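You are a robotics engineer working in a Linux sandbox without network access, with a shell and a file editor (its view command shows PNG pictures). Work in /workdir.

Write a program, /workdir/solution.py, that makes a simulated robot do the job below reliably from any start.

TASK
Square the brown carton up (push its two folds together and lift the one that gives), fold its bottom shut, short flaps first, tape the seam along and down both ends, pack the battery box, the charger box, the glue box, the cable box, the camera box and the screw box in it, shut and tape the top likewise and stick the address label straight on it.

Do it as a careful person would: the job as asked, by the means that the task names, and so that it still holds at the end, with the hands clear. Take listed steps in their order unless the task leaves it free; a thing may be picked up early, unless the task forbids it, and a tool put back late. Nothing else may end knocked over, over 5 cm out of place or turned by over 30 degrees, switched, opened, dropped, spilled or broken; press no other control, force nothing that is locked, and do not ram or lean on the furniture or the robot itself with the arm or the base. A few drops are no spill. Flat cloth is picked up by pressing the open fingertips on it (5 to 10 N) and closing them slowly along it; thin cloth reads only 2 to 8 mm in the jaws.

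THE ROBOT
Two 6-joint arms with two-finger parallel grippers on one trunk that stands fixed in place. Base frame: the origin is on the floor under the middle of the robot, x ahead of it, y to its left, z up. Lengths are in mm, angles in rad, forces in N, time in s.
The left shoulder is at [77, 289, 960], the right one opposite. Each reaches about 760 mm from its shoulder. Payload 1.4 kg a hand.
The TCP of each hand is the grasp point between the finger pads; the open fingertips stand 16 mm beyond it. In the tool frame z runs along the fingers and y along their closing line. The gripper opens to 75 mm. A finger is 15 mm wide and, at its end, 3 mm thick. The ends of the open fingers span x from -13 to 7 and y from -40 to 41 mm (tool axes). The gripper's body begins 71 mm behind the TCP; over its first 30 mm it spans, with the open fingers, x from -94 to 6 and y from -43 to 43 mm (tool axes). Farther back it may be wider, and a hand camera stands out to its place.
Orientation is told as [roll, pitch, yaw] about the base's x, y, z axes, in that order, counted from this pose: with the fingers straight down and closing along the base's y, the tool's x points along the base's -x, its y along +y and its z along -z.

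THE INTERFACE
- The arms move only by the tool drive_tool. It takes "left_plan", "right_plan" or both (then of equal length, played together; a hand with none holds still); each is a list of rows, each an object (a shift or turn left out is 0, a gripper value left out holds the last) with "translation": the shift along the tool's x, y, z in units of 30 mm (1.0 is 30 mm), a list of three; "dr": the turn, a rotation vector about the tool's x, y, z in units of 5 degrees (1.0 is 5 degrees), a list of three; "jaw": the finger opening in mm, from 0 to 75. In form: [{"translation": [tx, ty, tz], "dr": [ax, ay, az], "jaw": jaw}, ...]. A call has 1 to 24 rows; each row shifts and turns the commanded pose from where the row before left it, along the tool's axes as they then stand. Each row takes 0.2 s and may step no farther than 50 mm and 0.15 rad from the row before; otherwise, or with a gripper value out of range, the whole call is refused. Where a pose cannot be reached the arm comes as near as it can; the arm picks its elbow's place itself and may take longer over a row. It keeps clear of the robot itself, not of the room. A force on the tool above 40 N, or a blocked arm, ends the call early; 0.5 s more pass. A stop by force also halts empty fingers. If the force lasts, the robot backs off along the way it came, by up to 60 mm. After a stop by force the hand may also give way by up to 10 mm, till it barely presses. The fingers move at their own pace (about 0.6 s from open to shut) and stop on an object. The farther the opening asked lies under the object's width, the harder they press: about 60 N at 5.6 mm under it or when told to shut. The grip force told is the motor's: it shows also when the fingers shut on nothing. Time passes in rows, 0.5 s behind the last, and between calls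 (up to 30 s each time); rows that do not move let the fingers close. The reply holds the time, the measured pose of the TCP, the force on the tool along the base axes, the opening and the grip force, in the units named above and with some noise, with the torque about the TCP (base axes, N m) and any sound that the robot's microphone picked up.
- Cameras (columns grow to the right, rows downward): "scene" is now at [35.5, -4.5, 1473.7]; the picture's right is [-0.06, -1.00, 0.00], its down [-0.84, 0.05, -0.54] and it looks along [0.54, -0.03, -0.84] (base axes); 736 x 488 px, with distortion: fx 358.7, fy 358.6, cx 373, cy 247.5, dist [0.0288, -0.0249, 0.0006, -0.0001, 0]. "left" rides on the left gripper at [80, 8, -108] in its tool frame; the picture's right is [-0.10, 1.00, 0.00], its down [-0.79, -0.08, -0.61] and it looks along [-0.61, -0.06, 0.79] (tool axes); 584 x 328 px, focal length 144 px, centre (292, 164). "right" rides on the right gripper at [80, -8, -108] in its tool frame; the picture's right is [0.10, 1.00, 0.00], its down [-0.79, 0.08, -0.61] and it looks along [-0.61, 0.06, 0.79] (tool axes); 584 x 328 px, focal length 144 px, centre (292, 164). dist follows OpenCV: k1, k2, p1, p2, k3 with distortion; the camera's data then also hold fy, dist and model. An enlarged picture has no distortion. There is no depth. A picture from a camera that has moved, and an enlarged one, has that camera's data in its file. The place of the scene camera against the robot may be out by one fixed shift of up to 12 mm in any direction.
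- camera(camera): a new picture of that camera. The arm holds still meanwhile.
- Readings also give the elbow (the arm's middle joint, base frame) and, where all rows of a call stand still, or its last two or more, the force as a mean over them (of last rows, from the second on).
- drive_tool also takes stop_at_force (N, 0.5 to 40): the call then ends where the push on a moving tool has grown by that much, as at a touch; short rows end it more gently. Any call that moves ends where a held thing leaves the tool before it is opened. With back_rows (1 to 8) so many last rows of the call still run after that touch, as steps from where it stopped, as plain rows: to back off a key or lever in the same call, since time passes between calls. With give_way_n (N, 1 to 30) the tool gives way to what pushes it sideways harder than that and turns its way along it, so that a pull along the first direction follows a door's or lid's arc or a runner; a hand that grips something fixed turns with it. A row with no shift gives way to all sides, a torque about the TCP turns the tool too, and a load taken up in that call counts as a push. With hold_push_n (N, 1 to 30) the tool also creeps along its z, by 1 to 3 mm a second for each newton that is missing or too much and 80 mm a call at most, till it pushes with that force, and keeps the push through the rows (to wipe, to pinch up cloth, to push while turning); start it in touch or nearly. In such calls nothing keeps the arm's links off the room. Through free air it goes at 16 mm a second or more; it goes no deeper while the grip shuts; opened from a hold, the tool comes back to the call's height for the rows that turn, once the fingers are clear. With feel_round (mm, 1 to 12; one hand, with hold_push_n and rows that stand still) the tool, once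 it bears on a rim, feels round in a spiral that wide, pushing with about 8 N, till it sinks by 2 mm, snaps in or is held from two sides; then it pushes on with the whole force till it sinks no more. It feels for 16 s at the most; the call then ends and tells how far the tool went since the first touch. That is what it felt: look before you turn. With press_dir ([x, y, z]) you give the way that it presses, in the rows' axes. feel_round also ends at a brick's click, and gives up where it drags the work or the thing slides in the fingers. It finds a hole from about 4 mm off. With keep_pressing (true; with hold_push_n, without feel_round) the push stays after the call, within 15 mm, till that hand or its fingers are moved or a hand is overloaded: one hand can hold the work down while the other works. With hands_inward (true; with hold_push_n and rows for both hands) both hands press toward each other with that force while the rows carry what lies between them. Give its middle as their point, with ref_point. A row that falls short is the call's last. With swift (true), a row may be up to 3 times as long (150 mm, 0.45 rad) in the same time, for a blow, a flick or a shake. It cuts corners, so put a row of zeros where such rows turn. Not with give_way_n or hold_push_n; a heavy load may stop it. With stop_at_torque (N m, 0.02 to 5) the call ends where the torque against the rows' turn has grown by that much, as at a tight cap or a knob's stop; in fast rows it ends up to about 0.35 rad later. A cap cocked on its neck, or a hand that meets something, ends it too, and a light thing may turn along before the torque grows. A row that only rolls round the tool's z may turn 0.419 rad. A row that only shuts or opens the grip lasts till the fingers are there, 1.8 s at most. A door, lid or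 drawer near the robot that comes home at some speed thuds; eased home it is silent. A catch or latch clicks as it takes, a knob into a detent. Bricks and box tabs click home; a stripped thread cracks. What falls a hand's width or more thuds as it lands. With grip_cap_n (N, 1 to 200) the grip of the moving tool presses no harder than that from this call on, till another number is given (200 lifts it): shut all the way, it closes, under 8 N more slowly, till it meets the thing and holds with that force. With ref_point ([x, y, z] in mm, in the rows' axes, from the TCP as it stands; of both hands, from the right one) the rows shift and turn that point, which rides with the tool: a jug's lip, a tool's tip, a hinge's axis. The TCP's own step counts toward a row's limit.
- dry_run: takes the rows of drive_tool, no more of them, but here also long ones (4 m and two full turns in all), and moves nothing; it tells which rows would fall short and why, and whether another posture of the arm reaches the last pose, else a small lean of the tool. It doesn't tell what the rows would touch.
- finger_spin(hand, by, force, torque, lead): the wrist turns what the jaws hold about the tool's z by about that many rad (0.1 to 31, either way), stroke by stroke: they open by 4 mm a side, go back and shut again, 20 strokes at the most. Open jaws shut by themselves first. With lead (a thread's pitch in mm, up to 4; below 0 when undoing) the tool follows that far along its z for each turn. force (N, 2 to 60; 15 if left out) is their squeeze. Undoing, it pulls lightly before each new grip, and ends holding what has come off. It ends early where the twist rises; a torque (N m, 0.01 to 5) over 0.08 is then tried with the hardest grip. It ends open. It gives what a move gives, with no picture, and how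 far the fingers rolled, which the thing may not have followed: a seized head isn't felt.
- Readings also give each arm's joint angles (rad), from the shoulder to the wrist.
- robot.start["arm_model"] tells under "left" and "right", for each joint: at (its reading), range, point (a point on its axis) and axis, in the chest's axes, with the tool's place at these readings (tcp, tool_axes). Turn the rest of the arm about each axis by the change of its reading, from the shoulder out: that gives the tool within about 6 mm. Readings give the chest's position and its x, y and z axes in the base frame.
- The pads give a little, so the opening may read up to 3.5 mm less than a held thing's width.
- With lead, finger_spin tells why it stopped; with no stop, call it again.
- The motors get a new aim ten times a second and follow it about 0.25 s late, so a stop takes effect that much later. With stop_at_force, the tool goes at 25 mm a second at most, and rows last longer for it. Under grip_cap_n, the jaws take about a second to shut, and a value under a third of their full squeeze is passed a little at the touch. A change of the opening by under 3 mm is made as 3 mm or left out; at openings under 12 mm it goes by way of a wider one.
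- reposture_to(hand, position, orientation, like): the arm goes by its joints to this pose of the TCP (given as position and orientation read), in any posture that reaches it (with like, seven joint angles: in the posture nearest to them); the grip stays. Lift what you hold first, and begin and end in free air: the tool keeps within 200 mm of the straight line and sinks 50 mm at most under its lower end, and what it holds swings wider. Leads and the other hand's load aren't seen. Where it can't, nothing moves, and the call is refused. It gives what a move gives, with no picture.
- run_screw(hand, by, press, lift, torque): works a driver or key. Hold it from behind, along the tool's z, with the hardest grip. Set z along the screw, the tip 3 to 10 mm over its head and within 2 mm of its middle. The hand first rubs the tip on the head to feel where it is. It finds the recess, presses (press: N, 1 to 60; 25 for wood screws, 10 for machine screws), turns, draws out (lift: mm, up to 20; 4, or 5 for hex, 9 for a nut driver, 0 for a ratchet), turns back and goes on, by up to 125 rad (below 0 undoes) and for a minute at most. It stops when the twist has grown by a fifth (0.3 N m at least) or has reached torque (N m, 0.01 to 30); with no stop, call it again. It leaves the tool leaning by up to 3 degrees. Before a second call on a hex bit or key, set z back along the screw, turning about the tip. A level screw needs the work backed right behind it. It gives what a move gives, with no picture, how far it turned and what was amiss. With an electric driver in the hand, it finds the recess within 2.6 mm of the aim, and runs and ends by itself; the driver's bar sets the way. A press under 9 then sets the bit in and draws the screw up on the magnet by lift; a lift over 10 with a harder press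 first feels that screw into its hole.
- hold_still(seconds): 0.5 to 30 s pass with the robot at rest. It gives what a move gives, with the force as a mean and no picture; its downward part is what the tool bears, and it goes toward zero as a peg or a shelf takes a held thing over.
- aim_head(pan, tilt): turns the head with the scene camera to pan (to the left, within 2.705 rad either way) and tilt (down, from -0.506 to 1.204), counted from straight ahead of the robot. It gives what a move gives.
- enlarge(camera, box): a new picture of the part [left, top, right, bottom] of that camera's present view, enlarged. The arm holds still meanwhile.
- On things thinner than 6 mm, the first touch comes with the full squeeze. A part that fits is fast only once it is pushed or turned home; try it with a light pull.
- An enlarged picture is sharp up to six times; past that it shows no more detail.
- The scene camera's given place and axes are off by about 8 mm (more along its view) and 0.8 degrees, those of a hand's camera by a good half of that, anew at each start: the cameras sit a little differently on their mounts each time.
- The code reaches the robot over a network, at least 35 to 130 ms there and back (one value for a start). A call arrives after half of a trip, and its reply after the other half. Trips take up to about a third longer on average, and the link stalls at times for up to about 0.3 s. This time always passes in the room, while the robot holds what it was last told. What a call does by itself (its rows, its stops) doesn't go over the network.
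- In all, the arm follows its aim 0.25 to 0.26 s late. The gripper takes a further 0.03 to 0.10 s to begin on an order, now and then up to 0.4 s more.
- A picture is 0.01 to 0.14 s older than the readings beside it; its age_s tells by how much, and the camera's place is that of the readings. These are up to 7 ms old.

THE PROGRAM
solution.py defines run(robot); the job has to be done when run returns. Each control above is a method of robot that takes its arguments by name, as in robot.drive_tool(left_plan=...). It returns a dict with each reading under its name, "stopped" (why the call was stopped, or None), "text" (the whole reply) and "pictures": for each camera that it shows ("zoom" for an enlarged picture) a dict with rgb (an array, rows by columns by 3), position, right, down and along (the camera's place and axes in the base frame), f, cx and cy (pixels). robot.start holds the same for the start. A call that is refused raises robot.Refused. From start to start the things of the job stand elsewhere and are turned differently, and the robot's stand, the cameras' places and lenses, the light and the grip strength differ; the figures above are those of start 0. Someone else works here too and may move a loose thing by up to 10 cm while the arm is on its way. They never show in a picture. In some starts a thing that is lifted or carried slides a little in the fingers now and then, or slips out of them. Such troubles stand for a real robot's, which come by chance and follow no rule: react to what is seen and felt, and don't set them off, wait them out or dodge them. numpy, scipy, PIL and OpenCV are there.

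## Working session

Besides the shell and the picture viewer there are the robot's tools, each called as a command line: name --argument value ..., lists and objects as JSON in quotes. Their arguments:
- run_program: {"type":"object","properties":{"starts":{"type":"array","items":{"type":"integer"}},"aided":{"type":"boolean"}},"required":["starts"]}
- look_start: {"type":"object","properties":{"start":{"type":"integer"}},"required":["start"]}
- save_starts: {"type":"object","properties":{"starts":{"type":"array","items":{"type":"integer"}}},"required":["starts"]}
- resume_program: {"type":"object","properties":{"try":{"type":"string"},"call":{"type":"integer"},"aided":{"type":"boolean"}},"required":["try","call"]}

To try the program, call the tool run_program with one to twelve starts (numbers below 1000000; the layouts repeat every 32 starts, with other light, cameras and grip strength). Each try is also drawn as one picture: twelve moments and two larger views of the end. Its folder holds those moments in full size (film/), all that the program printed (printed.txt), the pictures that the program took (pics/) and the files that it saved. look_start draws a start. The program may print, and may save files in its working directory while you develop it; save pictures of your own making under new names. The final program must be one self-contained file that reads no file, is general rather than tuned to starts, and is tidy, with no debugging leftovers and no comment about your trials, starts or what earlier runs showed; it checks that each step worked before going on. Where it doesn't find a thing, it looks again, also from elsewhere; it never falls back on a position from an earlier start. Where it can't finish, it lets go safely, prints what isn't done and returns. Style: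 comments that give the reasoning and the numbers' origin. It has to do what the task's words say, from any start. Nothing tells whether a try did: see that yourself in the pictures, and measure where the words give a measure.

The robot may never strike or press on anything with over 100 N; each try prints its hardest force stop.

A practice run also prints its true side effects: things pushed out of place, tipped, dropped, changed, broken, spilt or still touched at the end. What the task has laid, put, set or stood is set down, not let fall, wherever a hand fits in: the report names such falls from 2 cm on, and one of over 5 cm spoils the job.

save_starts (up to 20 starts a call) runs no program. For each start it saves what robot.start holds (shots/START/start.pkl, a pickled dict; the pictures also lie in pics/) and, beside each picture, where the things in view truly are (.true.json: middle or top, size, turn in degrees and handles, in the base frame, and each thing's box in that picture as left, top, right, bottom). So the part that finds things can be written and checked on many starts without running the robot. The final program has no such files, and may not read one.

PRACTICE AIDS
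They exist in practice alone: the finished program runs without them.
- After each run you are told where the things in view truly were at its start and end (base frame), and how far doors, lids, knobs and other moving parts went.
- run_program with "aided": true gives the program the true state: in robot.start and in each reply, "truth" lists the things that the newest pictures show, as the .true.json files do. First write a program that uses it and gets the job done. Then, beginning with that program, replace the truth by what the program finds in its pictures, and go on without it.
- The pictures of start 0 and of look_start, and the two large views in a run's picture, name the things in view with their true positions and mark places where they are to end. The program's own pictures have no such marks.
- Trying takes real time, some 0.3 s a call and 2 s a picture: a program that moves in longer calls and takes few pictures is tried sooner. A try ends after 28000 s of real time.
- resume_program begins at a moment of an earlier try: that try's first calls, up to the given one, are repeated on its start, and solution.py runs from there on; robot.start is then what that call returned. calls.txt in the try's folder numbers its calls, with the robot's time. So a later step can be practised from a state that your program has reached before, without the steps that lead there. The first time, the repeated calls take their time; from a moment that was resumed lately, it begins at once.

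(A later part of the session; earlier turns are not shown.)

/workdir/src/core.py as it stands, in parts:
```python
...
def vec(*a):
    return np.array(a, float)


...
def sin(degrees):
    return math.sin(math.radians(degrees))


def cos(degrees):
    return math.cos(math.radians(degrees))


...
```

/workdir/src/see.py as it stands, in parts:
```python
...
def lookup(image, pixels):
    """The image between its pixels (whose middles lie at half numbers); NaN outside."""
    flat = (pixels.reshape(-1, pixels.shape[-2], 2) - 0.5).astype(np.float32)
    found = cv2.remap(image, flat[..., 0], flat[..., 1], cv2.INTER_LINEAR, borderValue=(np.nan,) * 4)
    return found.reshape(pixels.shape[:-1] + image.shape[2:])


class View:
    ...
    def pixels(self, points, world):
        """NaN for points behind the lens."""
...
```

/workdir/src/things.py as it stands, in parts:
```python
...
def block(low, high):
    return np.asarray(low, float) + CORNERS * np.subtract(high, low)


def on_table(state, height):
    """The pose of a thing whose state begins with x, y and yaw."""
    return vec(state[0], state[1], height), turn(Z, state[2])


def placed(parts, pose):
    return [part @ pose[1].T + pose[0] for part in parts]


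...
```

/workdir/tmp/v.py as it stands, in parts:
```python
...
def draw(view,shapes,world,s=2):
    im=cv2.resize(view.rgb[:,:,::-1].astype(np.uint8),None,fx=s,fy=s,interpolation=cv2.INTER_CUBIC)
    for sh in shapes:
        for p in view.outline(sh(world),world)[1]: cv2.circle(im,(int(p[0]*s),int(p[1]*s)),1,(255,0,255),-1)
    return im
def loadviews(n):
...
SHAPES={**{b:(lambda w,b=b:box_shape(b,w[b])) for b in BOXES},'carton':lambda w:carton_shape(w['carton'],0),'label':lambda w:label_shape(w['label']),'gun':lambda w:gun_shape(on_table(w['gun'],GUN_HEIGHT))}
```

```bash
cd /workdir && for f in h2 h3 gunh k5 k6; do echo "#### $f"; cat tmp/$f.py; done
```

```text
#### h2
def sd(a): return math.sin(math.radians(a))
def cd(a): return math.cos(math.radians(a))
TIPS={1:vec(7,0,16),-1:vec(-13,0,16)}
def side_pose(h,c,yaw,phi,tau,out=122,sg=1):
    s=SIDE[h];K=turn(Z,yaw);L=K@Y;d=K@turn(Y,-phi)@-Z
    R=tool_axes(-s*L*sd(tau)+d*cd(tau),sg*(-s*L*cd(tau)-d*sd(tau)))
    return c+s*L*out-R@TIPS[sg],R
def both(f): return {h:f(h) for h in HANDS}
def rep(A,tag,*names):
    T=truth(A.reply,'carton');s=f"{tag} t={A.reply['t']:.0f} "
    for h in HANDS: s+=f"{h[0]}F{A.force(h).round().astype(int)} "
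    for k,t in T.items():
        if any(n in k for n in names): s+=f"|{k.replace('bottom','B').replace('top','T').replace(' flap','')[:8]} "+(f"{t['now']:.0f}" if 'now' in t else f"{t['top']} {t['yaw']}")
    print(s,*[A.reply[k] for k in A.reply if 'sound' in k or 'heard' in k])
def seize(A,c0,yaw0,phi0=68,tau=52):
    for h in HANDS: A.arm[h].point=TIPS[1]
    A.swing_to(both(lambda h:side_pose(h,c0+60*Z,yaw0,phi0,tau,150)),jaw=both(lambda h:75))
    A.follow(both(lambda h:[side_pose(h,c0,yaw0,phi0,tau,140)]));A.settle(*HANDS,within=3)
    A.follow(both(lambda h:[side_pose(h,c0,yaw0,phi0,tau,122)]),step=5)
def tip_over(A,c0,yaw0,c1,yaw1,phi0=68,F=12,tau=52):
    push=lambda yaw,F,up=0:both(lambda h:-SIDE[h]*F*(turn(Z,yaw)@Y)+up*Z)
    A.follow(both(lambda h:[side_pose(h,c0,yaw0,phi0,tau,121)]),rows=4,push=push(yaw0,F));rep(A,'squeeze','left wall','inside')
    OBST.clear();way=[(c0+25*Z,yaw0,phi0)]
    for k in range(1,10):
        t=k/9;c=c0+(c1-c0)*t;a=90*t
        half=(87,137) if c0[2]<c1[2] else (137,87)
        c[2]=TABLE+25+half[0]*cd(a)+half[1]*sd(a);way.append((c,yaw0+(yaw1-yaw0)*t,phi0-a))
    for part in (way[:1],way[1:4],way[4:7],way[7:]):
        A.follow(both(lambda h:[side_pose(h,c,y,p,tau,121) for c,y,p in part]),step=12,swing=4,push=push(part[-1][1],F,.6));rep(A,'turn','left wall','inside')
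        print('   ',[A.spot(h).round() for h in HANDS],[t['centre'] for t in truth(A.reply,'left wall','right wall').values()])
    A.follow(both(lambda h:[side_pose(h,c1,yaw1,phi0-90,tau,121)]),step=4,push=push(yaw1,F));rep(A,'down','left wall','inside')
    A.follow(both(lambda h:[A.goal(h)]),rows=5,push=push(yaw1,0))
    A.follow(both(lambda h:[side_pose(h,c1,yaw1,phi0-90,tau,150)]),step=8);rep(A,'free','left wall','inside','flap')
TIP=vec(-3,0,16)
def poke(h,c,yaw,phi,tau,out=124):
    s=SIDE[h];K=turn(Z,yaw);R=K@turn(Y,-phi)@turn(X,-s*tau)@DOWN
    return c+s*(K@Y)*out-R@TIP,R
def upright(A):
    T=truth(A.reply,'left wall','right wall');l,r=(np.array(T[k]['centre']) for k in ('left wall','right wall'))
    d=l-r;return (l+r)/2,math.degrees(math.atan2(-d[0],d[1]))
def short_pose(h,c,yaw,th,r=58,off=3,tau=28,phi=5):
    s=SIDE[h];K=turn(Z,yaw);P=c+K@vec(0,s*(121-r*sd(th)+off*cd(th)),50+r*cd(th)+off*sd(th))
    R=side_pose(h,c,yaw,phi,tau,sg=-1)[1];return P-R@TIP,R
def long_pose(h,c,yaw,th,r=66,off=3,tau=45,phi=10,dy=6,sg=-1):
    s=SIDE[h];K=turn(Z,yaw);P=c+K@vec(-s*(87-r*sd(th)+off*cd(th)),s*dy,53+r*cd(th)+off*sd(th))
    R=side_pose(h,c,yaw,phi,tau,sg=sg)[1];return P-R@TIP,R
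def fold(A,pose,normal,angles,F0,most=11,pr=None):
    F=both(lambda h:F0);last=angles[0]
    for t in angles:
        for again in range(3):
            A.follow(both(lambda h:[pose(h,(t+last)/2),pose(h,t)]),step=10,push=both(lambda h:F[h]*normal(h,t)));last=t
            lag=both(lambda h:float((A.spot(h,A.goal(h))-A.spot(h))@normal(h,t)))
            for h in HANDS: F[h]=float(np.clip(F[h]+.2*lag[h],1,most))
            if pr: pr(t)
            if max(lag.values())<8: break
    return F
def hold_pose(c,yaw,along,up=0,tau=55,sg=-1,top=55):
    K=turn(Z,yaw);R=side_pose('left',c,yaw,0,tau,sg=sg)[1];return c+K@vec(0,along,top+up)-R@TIPS[-sg],R
#### h3
MK='MOCK' in globals()
def heard(A): return ' '.join(str(A.reply[k]) for k in A.reply if 'sound' in k or 'heard' in k)
def carry(A,way,phi,F=10,tau=42,step=10,pr=None):
    """way: (point between the fingers,yaw,roll)"""
    P=lambda w,o=123:both(lambda h:poke(h,w[0],w[1],phi[h]-w[2],tau,o));L=lambda w:turn(Z,w[1])@Y
    one=lambda g:both(lambda h:[g[h]])
    for h in HANDS: A.arm[h].point=TIP
    w=way[0];A.swing_to(P((w[0]+20*Z,*w[1:]),165),jaw=both(lambda h:0))
    A.follow(one(P(w,140)));A.settle(*HANDS,within=2,tries=2);A.follow(one(P(w,125)),step=5)
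    A.follow(one(P(w)),rows=4,push=both(lambda h:-SIDE[h]*F*L(w)))
    for w in way[1:]:
        A.follow(one(P(w)),step=step,swing=3,push=both(lambda h:-SIDE[h]*F*L(w)+.7*Z))
        if pr: pr(w)
    A.follow(one(P(w)),rows=4,push=both(lambda h:0*Z));A.follow(one(P(w,165)),step=8)
def flip(A,c,yaw,c1,yaw1,below,ahead,off,pr=None,phi=70):
    """c: poke point; below/ahead: its distance to the lower and far faces"""
    way=[(c,yaw,0),(c+20*Z,yaw,0)]
    for a in (15,30,45,60,75,90):
        t=a/90;p=c+(c1-c)*t;p[2]=TABLE+20+below*cd(a)+ahead*sd(a);way.append((p,yaw+(yaw1-yaw)*t,a))
    way.append((p-21*Z,yaw1,90));carry(A,way,both(lambda h:phi),pr=pr)
def walls(A):
    T=truth(A.reply,' wall');return {k:(t['centre'],t.get('tilt'),t['now']) for k,t in T.items()}
#### gunh
ROLLER=vec(141.5,-50.5,0)
FLIP=tool_axes(-Z,X)
GUN=[vec(499,-573,769),turn(Z,5)]
def gun_now(A):
    g=truth(A.reply,'gun').get('red tape gun')
    if g: GUN[:]=np.array(g['centre']),turn(Z,g['yaw'])
    return GUN
def grab_gun(A,G,at,h='right'):
    c,K=gun_now(A);pg=c+K@vec(at,-18,0);R=K@G
    A.swing_to({h:(pg+80*Z,R)},jaw={h:55})
    A.line(h,pg+50*Z);A.settle(h);A.line(h,pg,step=10);A.settle(h);A.grip(h,0)
    a=A.arm[h];a.point=G.T@(ROLLER-vec(at,-18,0));a.load=(4.4,G.T@(vec(20,0,0)-vec(at,-18,0)))
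    return pg,R
def drop_gun(A,h='right'):
    a=A.arm[h];a.load=(0,a.load[1]);a.point=np.zeros(3);A.play({h:[A.goal(h)]*2});A.grip(h,55);A.shift(h,80*Z)
def take_gun(A,at=-55,yaw=40):
    c,K=gun_now(A)
    if math.degrees(math.atan2(K[1,0],K[0,0]))<yaw-8:
        pg,R=grab_gun(A,DOWN,-70);K1=turn(Z,yaw);p1=vec(370,-570,769);c=p1-K1@vec(-70,-18,0)
        A.follow({'right':[(pg+15*Z,R),(p1+15*Z,K1@DOWN),(p1,K1@DOWN)]},step=10,swing=4);drop_gun(A);GUN[:]=c,K1
    pg,R=grab_gun(A,FLIP,at);A.line('right',pg+100*Z,step=15)
def gun_pose(A,roller,az,g,h='right'):
    a=turn(Z,az)@X;T=np.cross(Z,a);gx=-Z*math.cos(math.radians(g))+T*math.sin(math.radians(g))
    R=tool_axes(a,gx);return roller-R@A.arm[h].point,R
def roller(A,h='right'): p,R=A.pose(h);return p+R@A.arm[h].point
def gst(A,tag,h='right'):
    p,R=A.pose(h);g=truth(A.reply,'gun').get('red tape gun');extra=[k for k in A.reply if 'sound' in k or 'heard' in k]
    print(tag,'roller',roller(A,h).round(),'F',A.force(h).round(1),'gun',None if g is None else (R.T@(np.array(g['centre'])-p)).round(),*[A.reply[k] for k in extra],*[t for t in A.reply['truth'] if 'tape' in t['name'] and 'gun' not in t['name']])
def hand_zoom(A,h,P,mm):
    c=A.robot.camera(camera=h)['pictures'][h];z,r=zoom_at(A.robot,h,c,P,mm);return z
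#### k5
def hold2(c,yaw,top,up=0,al=30,tau=52,la=80):
    K=turn(Z,yaw);d=turn(Z,la)@X;R=tool_axes(-d*sd(tau)-Z*cd(tau),-d)@turn(Z,90)
    return c*vec(1,1,0)+K@vec(66,al,top+up)-R@TIP,R
def heard(A): return ' '.join(str(A.reply[k]) for k in A.reply if 'sound' in k or 'heard' in k)
class Strip:
    def __init__(s,A,c,yaw):
        s.A,s.c,s.yaw=A,c*vec(1,1,0),yaw;s.K=turn(Z,yaw);s.T=s.K@Y;s.side=0.
    def at(s): return s.K.T@(s.A.spot('right')-s.c)
    def pose(s,al,z,g): return gun_pose(s.A,s.c+s.K@vec(s.side,al,z),s.yaw,g)
    def go(s,al,z,g,f=(0,0),step=7):
        s.A.follow({'right':[s.pose(al,z,g)]},step=step,swing=4,push={'right':f[0]*s.T+f[1]*Z})
        p=s.at();s.side=float(np.clip(s.side-.5*p[0],-12,12))
        ins=truth(s.A.reply,'inside').get('inside',{}).get('top')
        print(round(al),round(z),g,'>',p.round().astype(int),(s.K.T@(true_roller(s.A)-s.c)).round().astype(int),ins and (s.K.T@(vec(*ins)-s.c)).round().astype(int),heard(s.A))
        return p[1],p[2]
MK='MOCK' in globals()
@logged
def run(robot):
    A=arms(robot);snap(A);h='right'
    c,yaw=vec(417,-80,876),42;K=turn(Z,yaw);T=K@Y;top=930
    S=Strip(A,c,yaw);W=lambda al,z:S.c+K@vec(0,al,z)
    A.arm['left'].point=TIPS[1]
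    A.swing_to({'left':hold_pose(c,yaw,45,75)},jaw={'left':75});A.settle('left',within=2,tries=2)
    A.line('left',*hold_pose(c,yaw,45,44),step=10,jaw=68)
    for up,w,F in ((32,58,5),(18,48,9),(0,42,11)):
        A.line('left',*hold_pose(c,yaw,45,up),push=-F*Z-(2.5 if F>10 else 0)*T,step=6,jaw=w,rows=2)
    A.swing_to({h:S.pose(-200,930,25)})
    A.follow({h:[S.pose(-160,875,25)]});A.settle(h,within=3);snap(A);assert A.width(h)>15
    p,R=A.pose(h);A.arm[h].point=R.T@(true_roller(A)-p);print(A.arm[h].point)
    A.follow({h:[S.pose(-150,875,25)]});A.settle(h,within=3)
    al,z=S.go(-135,top-55,25,(4,0))
    wall,z=S.go(al,top-55,25,(4,0))
    wall,z=S.go(wall,top-12,25,(4,1))
    for up in range(-6,24,4):
        al,z=S.go(wall,top+up,25,(4,1))
        if al>wall+10: break
    al,z=S.go(al+8,top+12,22,(1,-4))
    al,z=S.go(wall+105,z,20,(1,-6))
    A.shift('left',40*Z,push=0*Z,step=10);A.arm['left'].point=TIP
    A.swing_to({'left':hold2(c,yaw,top,40)},jaw={'left':0});A.line('left',*hold2(c,yaw,top),push=-11*Z,step=6)
    al,z=S.go(wall+175,z,0,(1,-6))
    al,high=S.go(wall+235,z,-50,(1,-5))
    for a in range(245,285,4):
        al,z=S.go(wall+a,high,-55,(1,-4))
        if z<high-8: break
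    al,z=S.go(al,z-5,-58,(-4,-1))
    al,z=S.go(al,top-52,-58,(-4,-1))
    far=al
    for a,dz,g in ((8,4,-40),(14,12,-25),(14,22,-25),(14,32,-25),(14,42,-20)):
        S.go(far+a,top-52-dz,g,(0,-1))
        if 'snap' in heard(A): break
    S.go(far+40,top-60,-25,step=12);S.go(far+40,top+50,-25,step=15)
    A.shift('left',vec(0,30,40),push=0*Z);A.swing_to({'left':(vec(300,450,1000),turn(Z,30)@DOWN)})
    A.follow({h:[S.pose(-200,1000,0)]});snap(A);snap(A,W(40,900),200)
    rep(A,'','inside','bottom')
#### k6
@logged
def run(robot):
    A=arms(robot);snap(A);h='right'
    R=turn(Z,40)@FLIP;p=vec(385,-560,769)
    A.swing_to({h:(p+120*Z,R)});A.line(h,p+15*Z,step=20);A.line(h,p-3*Z,step=5);drop_gun(A);snap(A);print(truth(A.reply,'gun'))
    c,yaw=vec(404,-71,876),41;c1=vec(400,-55,876)
    A.swing_to({'left':(vec(350,200,1000),DOWN),'right':(vec(400,-330,950),DOWN)})
    carry(A,[(c,yaw,0)]+[(c+(c1-c)*t+6*Z,yaw*(1-t),0) for t in (0,.25,.5,.75,1)]+[(c1,0,0)],dict(left=15,right=55));snap(A);print(walls(A))
    pr=lambda w:print(w[2],*[np.r_[A.spot(h).round(),A.force(h).round()].astype(int) for h in HANDS],truth(A.reply,'inside').get('inside',{}).get('top'))
    flip(A,c1-13*Z,0,c1,0,124,87,0,pr);snap(A);print(walls(A))
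    flip(A,vec(400,-55,827),0,c1,0,87,68,0,pr);snap(A);print(walls(A))
    A.swing_to({'left':(vec(350,250,950),DOWN),'right':(vec(350,-350,950),DOWN)});snap(A);snap(A,vec(400,0,800),300);rep(A,'','flap','inside')
```

```bash
cd /workdir && for f in e5 e6 e7 f7 k3 box k7 k8 k9; do echo "#### $f"; cat tmp/$f.py; done
```

```text
#### e5
@logged
def run(robot):
    A=arms(robot)
    C=vec(490,-150,800)
    RL=turn(Y,-34)@turn(X,-25)@turn(Z,-90)@DOWN; RR=turn(Y,-10)@turn(X,40)@DOWN
    A.swing_to({'left':(vec(400,100,900),DOWN),'right':(tcp(vec(460,-415,840),RR),RR)},jaw={'left':0,'right':0})
    snap(A,C,350)
    o,K=frame(A);P=lambda y,z,x=0:o+K@vec(x,y,z)
    A.swing_to({'left':(tcp(P(-25,800,-160),RL),RL)})
    A.follow({'left':[(tcp(P(-25,765,-160),RL),RL)],'right':[(tcp(P(-305,760,-35),RR),RR)]})
    A.settle(*HANDS)
    A.follow({'left':[(tcp(P(-25,736,-160),RL),RL)],'right':[(tcp(P(-305,736,-35),RR),RR)]},step=4);st(A,'table')
    zl=tip(A,'left')[2];zr=tip(A,'right')[2];print(zl,zr)
    A.line('left',tcp(P(-25,zl+6,-150),RL));A.settle('left')
    A.line('left',tcp(P(-25,zl+6,-131),RL),step=4);A.settle('left');print(tip(A,'left'))
    A.line('left',tcp(P(-25,zl+3,-131),RL),push=vec(3,0,-14),rows=5);st(A,'press',('left wall','inside'),['left']);print(tip(A,'left'))
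    o,K=frame(A)
    A.line('right',tcp(P(-305,zr,-35),RR),RR,step=10)
    A.line('right',tcp(P(-288,zr,-35),RR),RR,push=4*Y,step=4);st(A,'in',('left wall','inside'),['right'])
    def at(th,f=1):
        t=math.radians(th)
        fold=P(-120-172*math.cos(t),zr+2+172*math.sin(t),-35)
        tp=fold+RR[:,2]*min(4+th,25)
        A.line('right',tcp(tp,RR),RR,push=f*vec(0,4 if th<12 else 2,1.5*math.cos(t)),step=6);st(A,th,('left wall','inside','left bottom'),['right'])
    for th in [5,10,15,20,30,40,50,60,70,80,90]:
        at(th)
        if th>10 and truth(A.reply,'left wall')['left wall']['now']<4: return
    snap(A,C,350)
    for th in [80,70,60,50]: at(th,0)
#### e6
@logged
def run(robot):
    A=arms(robot)
    C=vec(490,-150,800)
    RR=A.goal('right')[1];zr=742.5
    snap(A,C,350)
    o,K=frame(A);P=lambda y,z,x=0:o+K@vec(x,y,z)
    A.line('right',tcp(P(-300,zr,-35),RR),RR,push=-4*Z,rows=3);print(tip(A,'right'))
    A.line('right',tcp(P(-286,zr,-35),RR),RR,push=vec(0,6,-4),step=3);print(tip(A,'right'));st(A,'in',('left wall','inside'),['right'])
    robot.camera(camera='right')
    def at(th,f=1):
        t=math.radians(th)
        fold=P(-120-172*math.cos(t),zr+2+172*math.sin(t),-35)
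        tp=fold+RR[:,2]*min(4+th,25)
        A.line('right',tcp(tp,RR),RR,push=f*vec(0,3 if th<12 else 1.5,1*math.cos(t)),step=4);st(A,th,('left wall','inside','left bottom'),['right'])
    for th in [3,6,10,15,20,30,40,50,60,70,80,90]:
        at(th)
        if th>10 and truth(A.reply,'left wall')['left wall']['now']<4: return
    snap(A,C,350)
    for th in [80,70,60,50]: at(th,0)
#### e7
def wall(A):
    T=truth(A.reply,' wall')
    for k in ('left wall','right wall'):
        if k in T: return T[k]['now']
    return 180-T['back wall']['now']
@logged
def run(robot):
    A=arms(robot)
    RR=A.goal('right')[1];zr=742.5
    snap(A)
    o,K=frame(A);P=lambda y,z,x=0:o+K@vec(x,y,z)
    def at(th,f=1):
        t=math.radians(th)
        tp=P(-120-150*math.cos(t)-8*math.sin(t),744+150*math.sin(t)-8*math.cos(t),-20)
        A.line('right',tcp(tp,RR),RR,push=f*1.5*vec(0,math.sin(t),math.cos(t)),step=8);print(th,'wall',wall(A),A.force('right').round(1),A.lag('right').round(),truth(A.reply,'inside')['inside']['top'])
    for top in (120,145,165):
        for th in range(90,top+1,15): at(th)
        A.reply=robot.hold_still(seconds=2)
        for th in range(top-15,30,-15):
            at(th,0)
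            if wall(A)>th+10: break
        A.reply=robot.hold_still(seconds=5);print('rest',wall(A))
        for t2 in range(th,90,20): at(t2)
#### f7
@logged
def run(robot):
    A=arms(robot);snap(A)
    c,yaw=upright(A);K=turn(Z,yaw)
    def go(ths,F=3,r=68):
        t=ths[-1]
        A.follow(both(lambda h:[short_pose(h,c,yaw,t,r=r if t<100 else r-(t-100)*.3,tau=28 if t<100 else 28-(t-100)*.3) for t in ths]),step=8,push=both(lambda h:F*K@vec(0,-SIDE[h]*cd(t),-sd(t))))
    def pr(tag): rep(A,tag,'left wall','left bottom','right bottom','inside');print('    ',*[A.lag(h).round() for h in HANDS])
    go([0],2)
    for t in (20,40,60,90,120,140,155): go([t-10,t]);pr(t)
    go([130,100,70,50],0);pr('back')
    go([70,100,130,155]);A.reply=robot.hold_still(seconds=4);pr('held')
    go([130,100,70,50],0);pr('back');A.reply=robot.hold_still(seconds=20);pr('later')
#### k3
def carry(A,way,phi,F=10,tau=42,step=10):
    """way: (centre,yaw,roll)"""
    P=lambda w,o=123:both(lambda h:poke(h,w[0],w[1],phi-w[2],tau,o));L=lambda w:turn(Z,w[1])@Y
    one=lambda g:both(lambda h:[g[h]])
    for h in HANDS: A.arm[h].point=TIP
    w=way[0];A.swing_to(P((w[0]+30*Z,*w[1:]),155),jaw=both(lambda h:0))
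    A.follow(one(P(w,140)));A.settle(*HANDS,within=2,tries=2);A.follow(one(P(w,125)),step=5)
    A.follow(one(P(w)),rows=4,push=both(lambda h:-SIDE[h]*F*L(w)))
    for w in way[1:]: A.follow(one(P(w)),step=step,swing=3,push=both(lambda h:-SIDE[h]*F*L(w)))
    A.follow(one(P(w)),rows=4,push=both(lambda h:0*Z));A.follow(one(P(w,150)),step=6)
@logged
def run(robot):
    A=arms(robot);snap(A)
    c,yaw=upright(A);K=turn(Z,yaw)
    up=lambda g,d:(g[0]+d,g[1])
    def pr(tag): rep(A,tag,'front bottom','back bottom','inside')
    P=lambda h,t,off=3:long_pose(h,c,yaw,t,r=70 if t<50 else 70-(t-50)*.4,dy=0,off=off,phi=10 if h=='left' else 0)
    A.follow(both(lambda h:[P(h,0,18)]));A.follow(both(lambda h:[P(h,0)]),step=6,push=both(lambda h:2*SIDE[h]*K@X))
    fold(A,P,lambda h,t:K@vec(SIDE[h]*cd(t),0,-sd(t)),[12,25,40,55,72,90],5)
    A.follow(both(lambda h:[P(h,90)]),rows=2,push=both(lambda h:-9*Z));A.reply=robot.hold_still(seconds=6)
    A.follow(both(lambda h:[P(h,70),P(h,45),up(P(h,45),vec(0,SIDE[h]*20,25)),up(P(h,45),vec(0,SIDE[h]*170,25))]),push=both(lambda h:0*Z),step=12)
    snap(A);pr('creased');c,yaw=upright(A);c1=vec(405,-80,876)
    carry(A,[(c,yaw,0)]+[(c+(c1-c)*t+6*Z,yaw+(45-yaw)*t,0) for t in (0,.25,.5,.75,1)]+[(c1,45,0)],55)
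    A.follow({'left':[up(A.goal('left'),vec(0,40,100))],'right':[up(A.goal('right'),vec(-60,-110,30))]});snap(A);pr('turned')
    take_gun(A);pr('gun')
#### box
BOXES={'battery':(88,52,18),'charger':(72,46,34),'glue':(104,30,26),'cable':(84,44,24),'camera':(56,42,22),'screw':(58,38,20)}
KNOWN={}
def box_at(A,name):
    t=truth(A.reply,name).get(name+' box')
    if t: KNOWN[name]=np.array(t['centre']),t['yaw']
    return KNOWN[name]
def at_tip(P,R): return P-R@TIP,R
def pick(A,name,leans=(0,5,-5,10,-10,15,-15,20,-20,25,-25,30,-30,35,-35,40,-40),off=0):
    c,yaw=box_at(A,name);L,w,hh=BOXES[name];g=max(5,hh-15)
    for lean in leans:
        for q in sorted((0,180),key=lambda q:abs(wrap(yaw+q-math.degrees(math.atan2(c[1]-300,c[0]-60))))):
            R0=turn(Z,yaw+q)@DOWN;R=R0@turn(Y,lean);P=vec(c[0],c[1],TABLE+g)-off*R0[:,0]
            if min(A.reach('left',*at_tip(P+d*Z,R)) for d in (0,60))>.04: break
        else: continue
        break
    A.arm['left'].point=TIP
    A.swing_to({'left':at_tip(P+60*Z,R)},jaw={'left':min(75,w+24)});A.line('left',*at_tip(P+30*Z,R),step=15);A.settle('left',within=2,tries=2)
    A.line('left',*at_tip(P,R),step=10);A.settle('left',within=2,tries=1)
    print(name,'lean',lean,'err',(A.spot('left')-P).round(),'width',A.grip('left',0,grip_cap_n=25),A.grip('left',0),A.reply['left_grip_force'])
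    A.line('left',*at_tip(P+60*Z,R),step=15)
    return lean,g
def park(A,name,xy,yaw,lean,g):
    R=turn(Z,yaw)@DOWN@turn(Y,lean);P=vec(*xy,TABLE+g)
    A.swing_to({'left':at_tip(P+60*Z,R)});A.line('left',*at_tip(P+10*Z,R),step=15);A.settle('left',within=2,tries=1);A.line('left',*at_tip(P,R),step=5)
    A.grip('left',BOXES[name][1]+16);A.line('left',*at_tip(P+60*Z,R),step=15)
def inside(c,yaw,lat,a,z,sig,lam):
    K=turn(Z,yaw);return at_tip(c*vec(1,1,0)+K@vec(lat,a,z),K@turn(Y,-sig)@turn(X,-lam)@tool_axes(-Z,Y))
def put(A,name,c,yaw,lat,floor,sig,lam,g,a=-20):
    L,w,hh=BOXES[name];z=floor+g*cd(sig)+w/2*abs(sd(sig))+1;l=lat-g*sd(sig)-np.sign(sig)*w/2*(1-cd(sig))
    top=inside(c,yaw,0,-20,955+g,10,15);low=inside(c,yaw,l,a,z,sig,lam)
    A.swing_to({'left':inside(c,yaw,0,215,955+g,0,0)});A.follow({'left':[top]});A.settle('left',within=3,tries=2)
    A.follow({'left':[blend(top,low,.85)]},step=15);A.settle('left',within=2,tries=1);A.follow({'left':[low]},step=6)
    print('   lag',A.lag('left').round(),'F',A.force('left').round(),heard(A));A.grip('left',w+9)
    A.follow({'left':[blend(low,top,.2)]},step=8);A.follow({'left':[top,inside(c,yaw,0,215,955,0,0)]},step=20)
    snap(A);K=turn(Z,yaw);t=truth(A.reply,name).get(name+' box');print('   ',t and ((K.T@(vec(*t['centre'])-c*vec(1,1,0))).round(),t['yaw'],t['tilt']),upright(A) if not MK else '')
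#### k7
@logged
def run(robot):
    A=arms(robot);snap(A)
    for n,c,y in (('battery',(394,113,749),-151),('charger',(601,267,757),140),('glue',(444,211,753),-178),('cable',(523,95,752),10),('camera',(432,336,751),-15),('screw',(550,158,750),-67)): KNOWN[n]=vec(*c),y
    for n,xy,yw in (('battery',(345,275),0),('cable',(500,410),15)):
        park(A,n,xy,yw,*pick(A,n));KNOWN[n]=vec(*xy,750),yw
    A.shift('left',100*Z)
    c=vec(409.5,-60,805);S=vec(395,-30,805)
    carry(A,[(c,-2,0),(c+6*Z,-2,0),(S+6*Z,0,0),(S,0,0)],both(lambda h:10))
    A.follow({'left':[(A.goal('left')[0]+vec(0,50,60),A.goal('left')[1])],'right':[(A.goal('right')[0]+vec(0,-100,60),A.goal('right')[1])]});snap(A)
    for n,lat,floor,sig,lam in (('battery',-3,748,0,0),('charger',51,748,22,0),('glue',-52,748,-18,5),('cable',-3,766,0,0),('camera',48,782,18,0),('screw',-3,790,0,0)):
        c,yaw=(S,0) if MK else upright(A)
        lean,g=pick(A,n,off=12);put(A,n,c,yaw,lat,floor,sig,lam,g)
    A.follow({'left':[inside(c,yaw,0,-20,965,10,15)]});robot.camera(camera='left');A.follow({'left':[inside(c,yaw,0,215,955,0,0)]});snap(A,S,200)
#### k8
def lab(A):
    t=truth(A.reply,'label').get('address label');return t and (t['centre'],t['yaw'],t.get('tilt'),t['size'],t.get('foot_top_z'))
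@logged
def run(robot):
    A=arms(robot)
    A.swing_to({'left':(vec(250,400,950),DOWN),'right':(vec(300,-450,950),DOWN)},jaw=both(lambda h:0));snap(A);snap(A,vec(800,-130,860),190);snap(A,vec(660,150,800),90)
    if not MK: o,K=frame(A)
    else: o,K=vec(490,-105,0),np.eye(3)
    for h in HANDS: A.arm[h].point=TIP
    RL=turn(Z,-40)@turn(Y,-25)@DOWN;RR=turn(Y,-10)@DOWN
    P={'left':o+vec(-20,70,752),'right':o+vec(-20,-230,752)};R={'left':RL,'right':RR}
    G=lambda d,a=0:both(lambda h:at_tip(o+turn(Z,a)@(P[h]-o)+d,R[h]))
    A.swing_to(G(50*Z));A.follow({h:[g] for h,g in G(8*Z).items()});A.settle(*HANDS,within=2,tries=2)
    def pr(tag): print(tag,*[np.r_[A.spot(h).round(),A.force(h).round()].astype(int) for h in HANDS],[(t['top'],t['yaw']) for t in truth(A.reply,'inside').values()])
    A.follow({h:[g] for h,g in G(0*Z).items()},push=both(lambda h:-4*Z),step=4);pr('on')
    for d,a in (((0,-30,0),0),((-40,-30,0),0),((-40,-30,0),-15),((-40,-60,0),0)):
        A.follow({h:[g] for h,g in G(vec(*d),a).items()},step=6);pr(f'{d}{a}')
    A.follow({h:[g] for h,g in G(vec(-40,-60,60)).items()},push=both(lambda h:0*Z));A.swing_to({'right':(vec(300,-450,950),DOWN)})
    Rl=turn(Y,35)@tool_axes(X,Y);P=vec(620,150,815);h='left'
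    A.swing_to({h:at_tip(P+vec(-50,0,60),Rl)},jaw={h:26});A.line(h,*at_tip(P-35*X,Rl),step=12);A.settle(h);robot.camera(camera=h)
    A.line(h,*at_tip(P,Rl),step=6);A.settle(h);snap(A,vec(640,150,800),90);print(lab(A),A.spot(h))
    print(A.grip(h,0),lab(A));snap(A,vec(640,150,800),90)
    for d in ((-10,0,8),(-30,0,25),(-60,0,60),(-120,0,100)):
        A.line(h,*at_tip(P+vec(*d),Rl),step=6);snap(A,P+vec(*d),120);print(d,lab(A),A.spot(h).round(),A.force(h).round(1),heard(A))
    robot.camera(camera=h)
#### k9
def lab(A):
    t=truth(A.reply,'label').get('address label');return t and (t['centre'],t['yaw'],t.get('tilt'),t.get('foot_top_z'))
@logged
def run(robot):
    A=arms(robot);h='left';snap(A)
    K=turn(Z,-48);d=K@X;C=vec(440,-110,751);Rl=K@turn(Y,35)@tool_axes(X,Y)
    def pr(tag): print(tag,lab(A),*[(K.T@(A.spot(h)-C)).round() for h in HANDS],heard(A))
    W=lambda a,z,s=0:C+K@vec(a,s,z)
    A.swing_to({h:at_tip(W(-15,110),Rl)});A.line(h,*at_tip(W(-15,85),Rl));A.settle(h);pr('over')
    for a,z in ((-15,70),(-25,55),(-35,35),(-43,15),(-46,5)):
        A.line(h,*at_tip(W(a,z),Rl),step=6);pr((a,z))
    RR=turn(Z,0)@K@turn(Y,25)@turn(X,25)@turn(Z,0)@DOWN
    A.swing_to({'right':at_tip(W(45,40),RR)});A.line('right',*at_tip(W(45,8),RR),step=10);A.settle('right',within=2,tries=2)
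    A.line('right',*at_tip(W(45,0),RR),push=-4*Z,step=4);pr('press');snap(A,C,150)
    A.line('right',*at_tip(W(0,0),RR),step=6);pr('wipe')
    A.grip(h,14);pr('open');A.line(h,*at_tip(W(-85,8),Rl),step=5);pr('out');A.line(h,*at_tip(W(-200,80),Rl));snap(A,C,150);pr('away')
    A.line('right',*at_tip(W(-55,0),RR),step=6);pr('wipe');A.line('right',*at_tip(W(-55,40),RR),push=0*Z,step=10);A.swing_to({'right':(vec(300,-450,950),DOWN)});snap(A,C,120);pr('end')
```

View /workdir/start0/pics/000_scene.png

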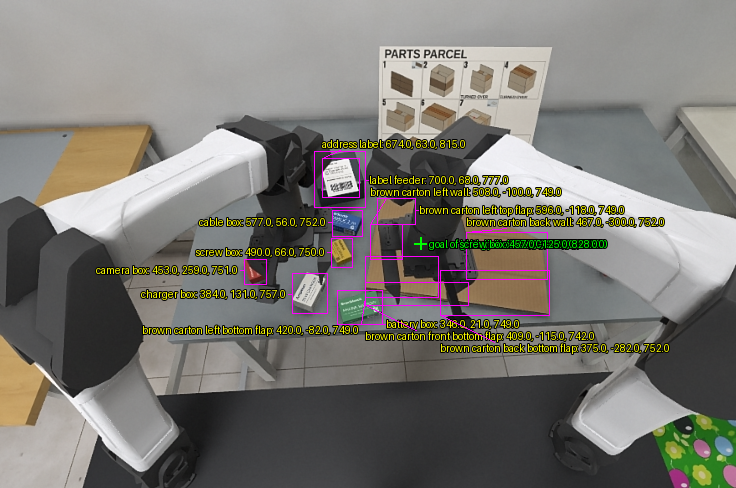

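```bash
cd /workdir && cat > tmp/v2.py <<'E'
exec(open('/workdir/tmp/v.py').read())
ims=[]
for n in (20,26,19,18):
    V,world,true=loadviews(n);world.update({k:v.copy() for k,v in true.items()})
    S=[SHAPES[k] for k in true if k!='gun']
    fit(world,V[:4],S,{'scene':ERRORS['scene']},(30,12,4))
    print(n,true.get('gun'))
    v=V[3];im=draw(v,[SHAPES['gun']],world,2)
    c=v.pixels(vec(*true['gun'][:2],769),world)*2
    x0=int(np.clip(c[0]-330,0,im.shape[1]-660));y0=int(np.clip(c[1]-250,0,im.shape[0]-500))
    ims.append(im[y0:y0+500,x0:x0+660])
cv2.imwrite('tmp/t.png',np.vstack([np.hstack(ims[:2]),np.hstack(ims[2:])]))
E
python3 tmp/v2.py
```

```text
20 NoneTraceback (most recent call last):
  File "/workdir/tmp/v2.py", line 8, in <module>
    v=V[3];im=draw(v,[SHAPES['gun']],world,2)
              ~~~~^^^^^^^^^^^^^^^^^^^^^^^^^^^
  File "<string>", line 7, in draw
  File "<string>", line 23, in <lambda>
KeyError: 'gun'
```

View /workdir/tmp/t.png

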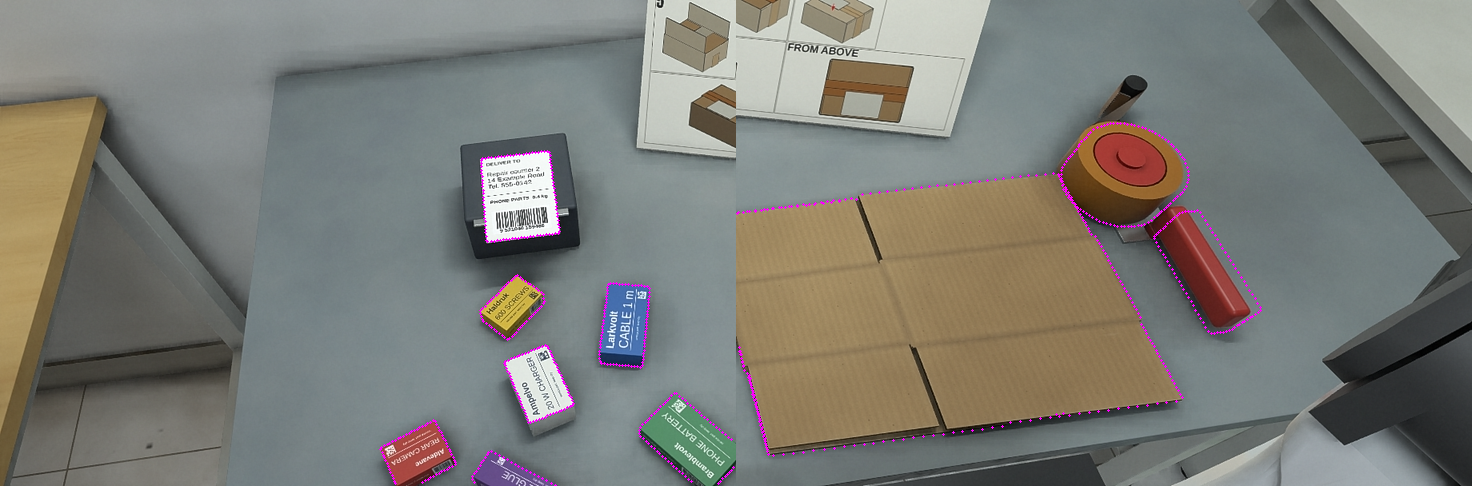

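```bash
cd /workdir && cat > tmp/v2.py <<'E'
exec(open('/workdir/tmp/v.py').read())
def gs(w):
    d=w['dim']
    rim = np.array([vec(d[0],d[1],0) + vec(d[2] * cos(a), d[2] * sin(a), z) for a in range(0, 360, 12) for z in (d[3], d[4])])
    handle = block((d[5], d[7] - d[8], d[9]), (d[6], d[7] + d[8], d[10]))
    return list(zip(("tape", "handle"), placed([rim, handle], on_table(w['gun'],GUN_HEIGHT))))
ims=[]
for n in (7,26,19,18,20):
    V,world,true=loadviews(n);world.update({k:v.copy() for k,v in true.items()})
    S=[SHAPES[k] for k in true if k!='gun']
    fit(world,V[:4],S,{'scene':ERRORS['scene']},(30,12,4))
    print(n,true.get('gun'))
    if 'gun' not in true: cv2.imwrite('tmp/t2.png',V[0].rgb[:,:,::-1]);continue
    world['dim']=vec(33.5,8,53,-24,24,-152,-35,-18,10,-15,15)
    q=fit(world,[V[0],V[3]],[gs],{'dim':vec(3,3,3,3,3,5,5,3,3,6,6)},(8,4,3));print(q,world['dim'])
    v=V[3];im=draw(v,[gs],world,2)
    for nm,P in (('tape',vec(33.5-45,8,24)),('tapeside',vec(33.5-53,8,0)),('hub',vec(33.5-28,8,24)),('handle',vec(-90,-18,15)),('roller',vec(141.5,-50.5,25))):
        p,K=on_table(world['gun'],GUN_HEIGHT);px=v.pixels((p+K@P)[None,None],world);print('   ',nm,lookup(v.tint,px)[0,0]*100,lookup(v.light,px)[0,0].round(2),end='')
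    print()
    c=v.pixels(vec(*true['gun'][:2],769),world)*2
    x0=int(np.clip(c[0]-330,0,im.shape[1]-660));y0=int(np.clip(c[1]-250,0,im.shape[0]-500))
    ims.append(im[y0:y0+500,x0:x0+660])
cv2.imwrite('tmp/t.png',np.vstack([np.hstack(ims[:2]),np.hstack(ims[2:])]))
E
python3 tmp/v2.py
```

```text
7 [ 591. -567.  -18.]
0.831357221274288 [  35.7   10.6   53.3  -24.4   25.5 -150.7  -35.   -16.4    9.2  -16.5   14.4]
    tape [ 60.6 -59.4] 0.75    tapeside [ 59.8 -56.8] 0.38    hub [ 88.9 -47.5] 0.66    handle [ 87.8 -47.7] 0.66    roller [ 3.6 -2.8] 0.27
26 [ 399. -623.    5.]
0.9289059174116645 [  36.6   10.3   53.4  -24.7   24.3 -151.   -35.   -17.     9.6  -16.2   12.8]
    tape [ 50.5 -48.9] 0.74    tapeside [ 38.2 -30. ] 0.41    hub [ 72.5 -38.8] 0.66    handle [ 62.6 -33.5] 0.69    roller [ 3.5 -2. ] 0.34
19 [ 505. -426.   20.]
0.924590704491918 [  37.1   10.1   53.2  -24.5   24.7 -149.9  -35.   -16.9    9.6  -15.9   12.9]
    tape [ 56.4 -53.9] 0.82    tapeside [ 39.5 -31.5] 0.44    hub [ 78.1 -41.7] 0.77    handle [ 71.  -38.3] 0.77    roller [ 5.7 -3.2] 0.39
18 [ 439. -684.   -2.]
0.8586646219181314 [  38.1   10.8   53.2  -24.    24.5 -149.4  -34.2  -17.     9.4  -15.5   13.7]
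    tape [ 55.4 -53.9] 0.78    tapeside [ 45.3 -34. ] 0.29    hub [ 78.2 -43.2] 0.71    handle [ 69.9 -37.9] 0.72    roller [ 4.6 -3.7] 0.34
20 None[ WARN:0@4.617] global loadsave.cpp:1063 imwrite_ Unsupported depth image for selected encoder is fallbacked to CV_8U.
```

View /workdir/tmp/t.png

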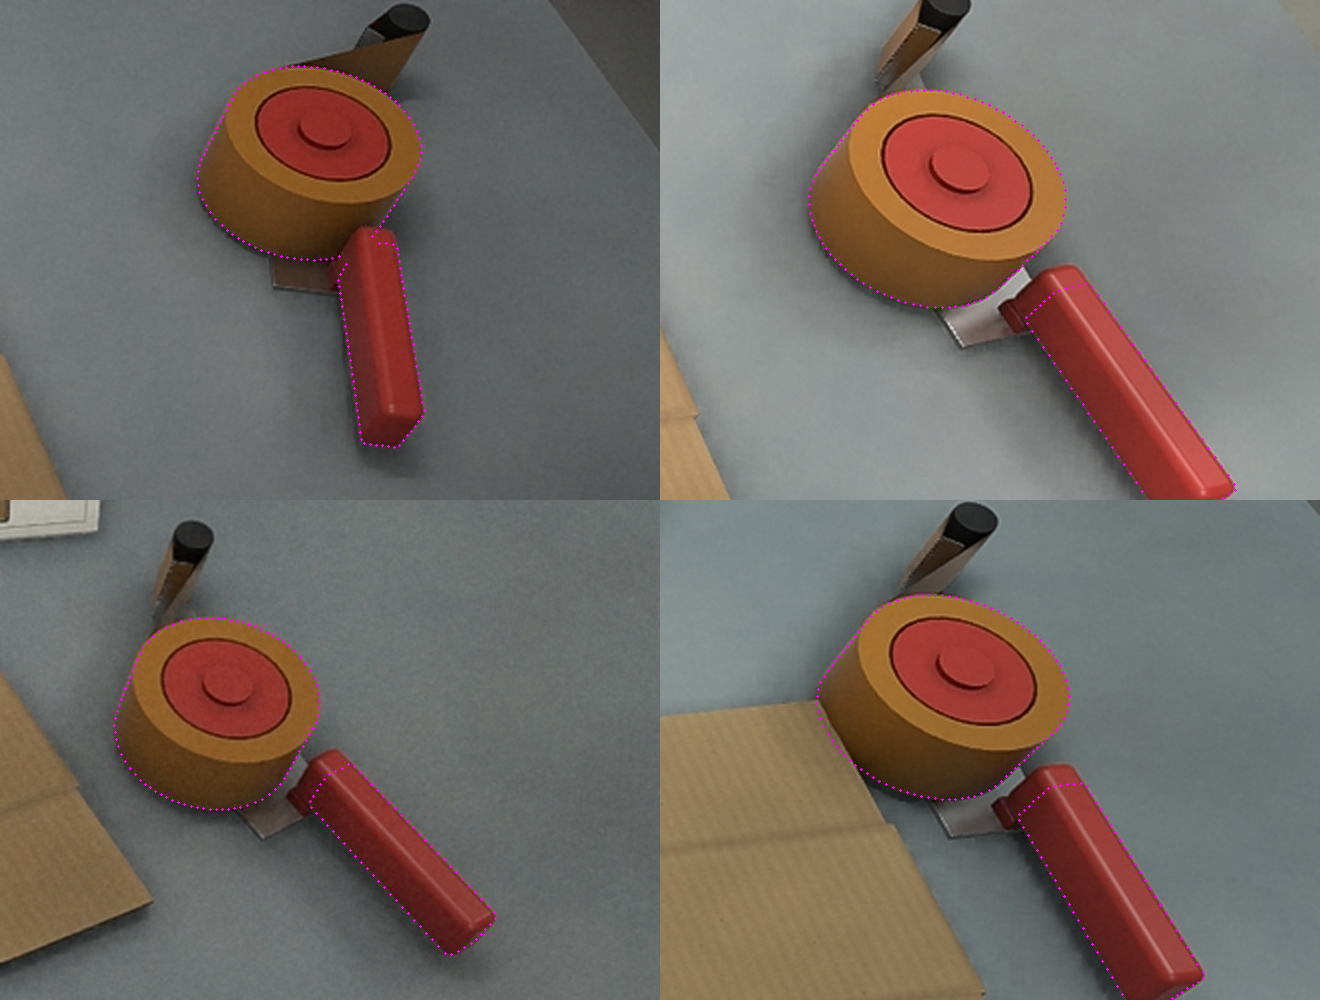

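View /workdir/tmp/t2.png

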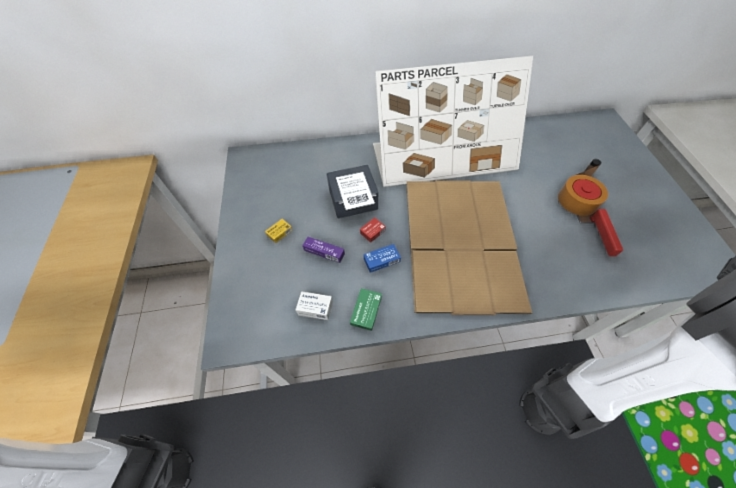

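```bash
cd /workdir && cat > tmp/v3.py <<'E'
exec(open('/workdir/tmp/v.py').read())
ims=[]
for n in (7,26,19,18):
    V,world,true=loadviews(n);world.update({k:v.copy() for k,v in true.items()})
    S=[SHAPES[k] for k in true if k!='gun']
    fit(world,V[:4],S,{'scene':ERRORS['scene']},(30,12,4))
    v=V[3];p,K=on_table(world['gun'],GUN_HEIGHT)
    v.matches['black']=np.clip((0.75-v.light)/.35,0,1).astype(np.float32)*(np.linalg.norm(v.tint,axis=2)<.2)
    def gs(w):
        d=w['dim'];return [('black',placed([np.array([vec(d[0]+d[2]*cos(a),d[1]+d[2]*sin(a),d[3]) for a in range(0,360,20)])],(p,K))[0])]
    world['dim']=vec(144,-49,12,25)
    q=fit(world,[v],[gs],{'dim':vec(5,5,1,0)},(8,4,3));print(n,q,world['dim'])
    def gs(w):
        d=w['dim'];return [('handle',placed([np.array([vec(d[0]+d[2]*cos(a),d[1]+d[2]*sin(a),d[3]) for a in range(0,360,12)])],(p,K))[0])]
    world['dim']=vec(37,10,36,25)
    q=fit(world,[v],[gs],{'dim':vec(5,5,3,0)},(8,4,3));print(n,q,world['dim'])
E
python3 tmp/v3.py; grep -n "def true_roller" -A8 -r tmp/*.py | head -24
```

```text
7 0.0 [144. -49.  12.  25.]
7 0.0 [37. 10. 36. 25.]
26 0.75 [141.9 -49.4  12.1  25. ]
26 0.2222222222222222 [42.3  0.2 40.8 25. ]
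19 0.7000000000000001 [142.7 -49.   12.1  25. ]
19 0.0 [37. 10. 36. 25.]
18 0.6666666666666666 [143.2 -48.5  12.   25. ]
18 0.2692307692307692 [41.9  0.  40.6 25. ]
tmp/tape.py:1:def true_roller(A):
tmp/tape.py-2-    g=truth(A.reply,'gun').get('red tape gun')
tmp/tape.py-3-    if not g or 'MOCK' in globals(): return A.spot('right')
tmp/tape.py-4-    p,R=A.pose('right');c=np.array(g['centre']);d=unit(c-g['handles'][0]);z=-R[:,2];z=unit(z-d*(z@d))
tmp/tape.py-5-    gx=from_rotvec(-z*math.atan2(18,93.5))@d;gy=np.cross(z,gx)
tmp/tape.py-6-    return c+141.5*gx-50.5*gy
tmp/tape.py-7-def roll_along(A,c,yaw,way,S,pr=None,step=7):
tmp/tape.py-8-    """way: (along,z,normal angle,gamma,N)"""
tmp/tape.py-9-    h='right';K=turn(Z,yaw);T=K@Y
```

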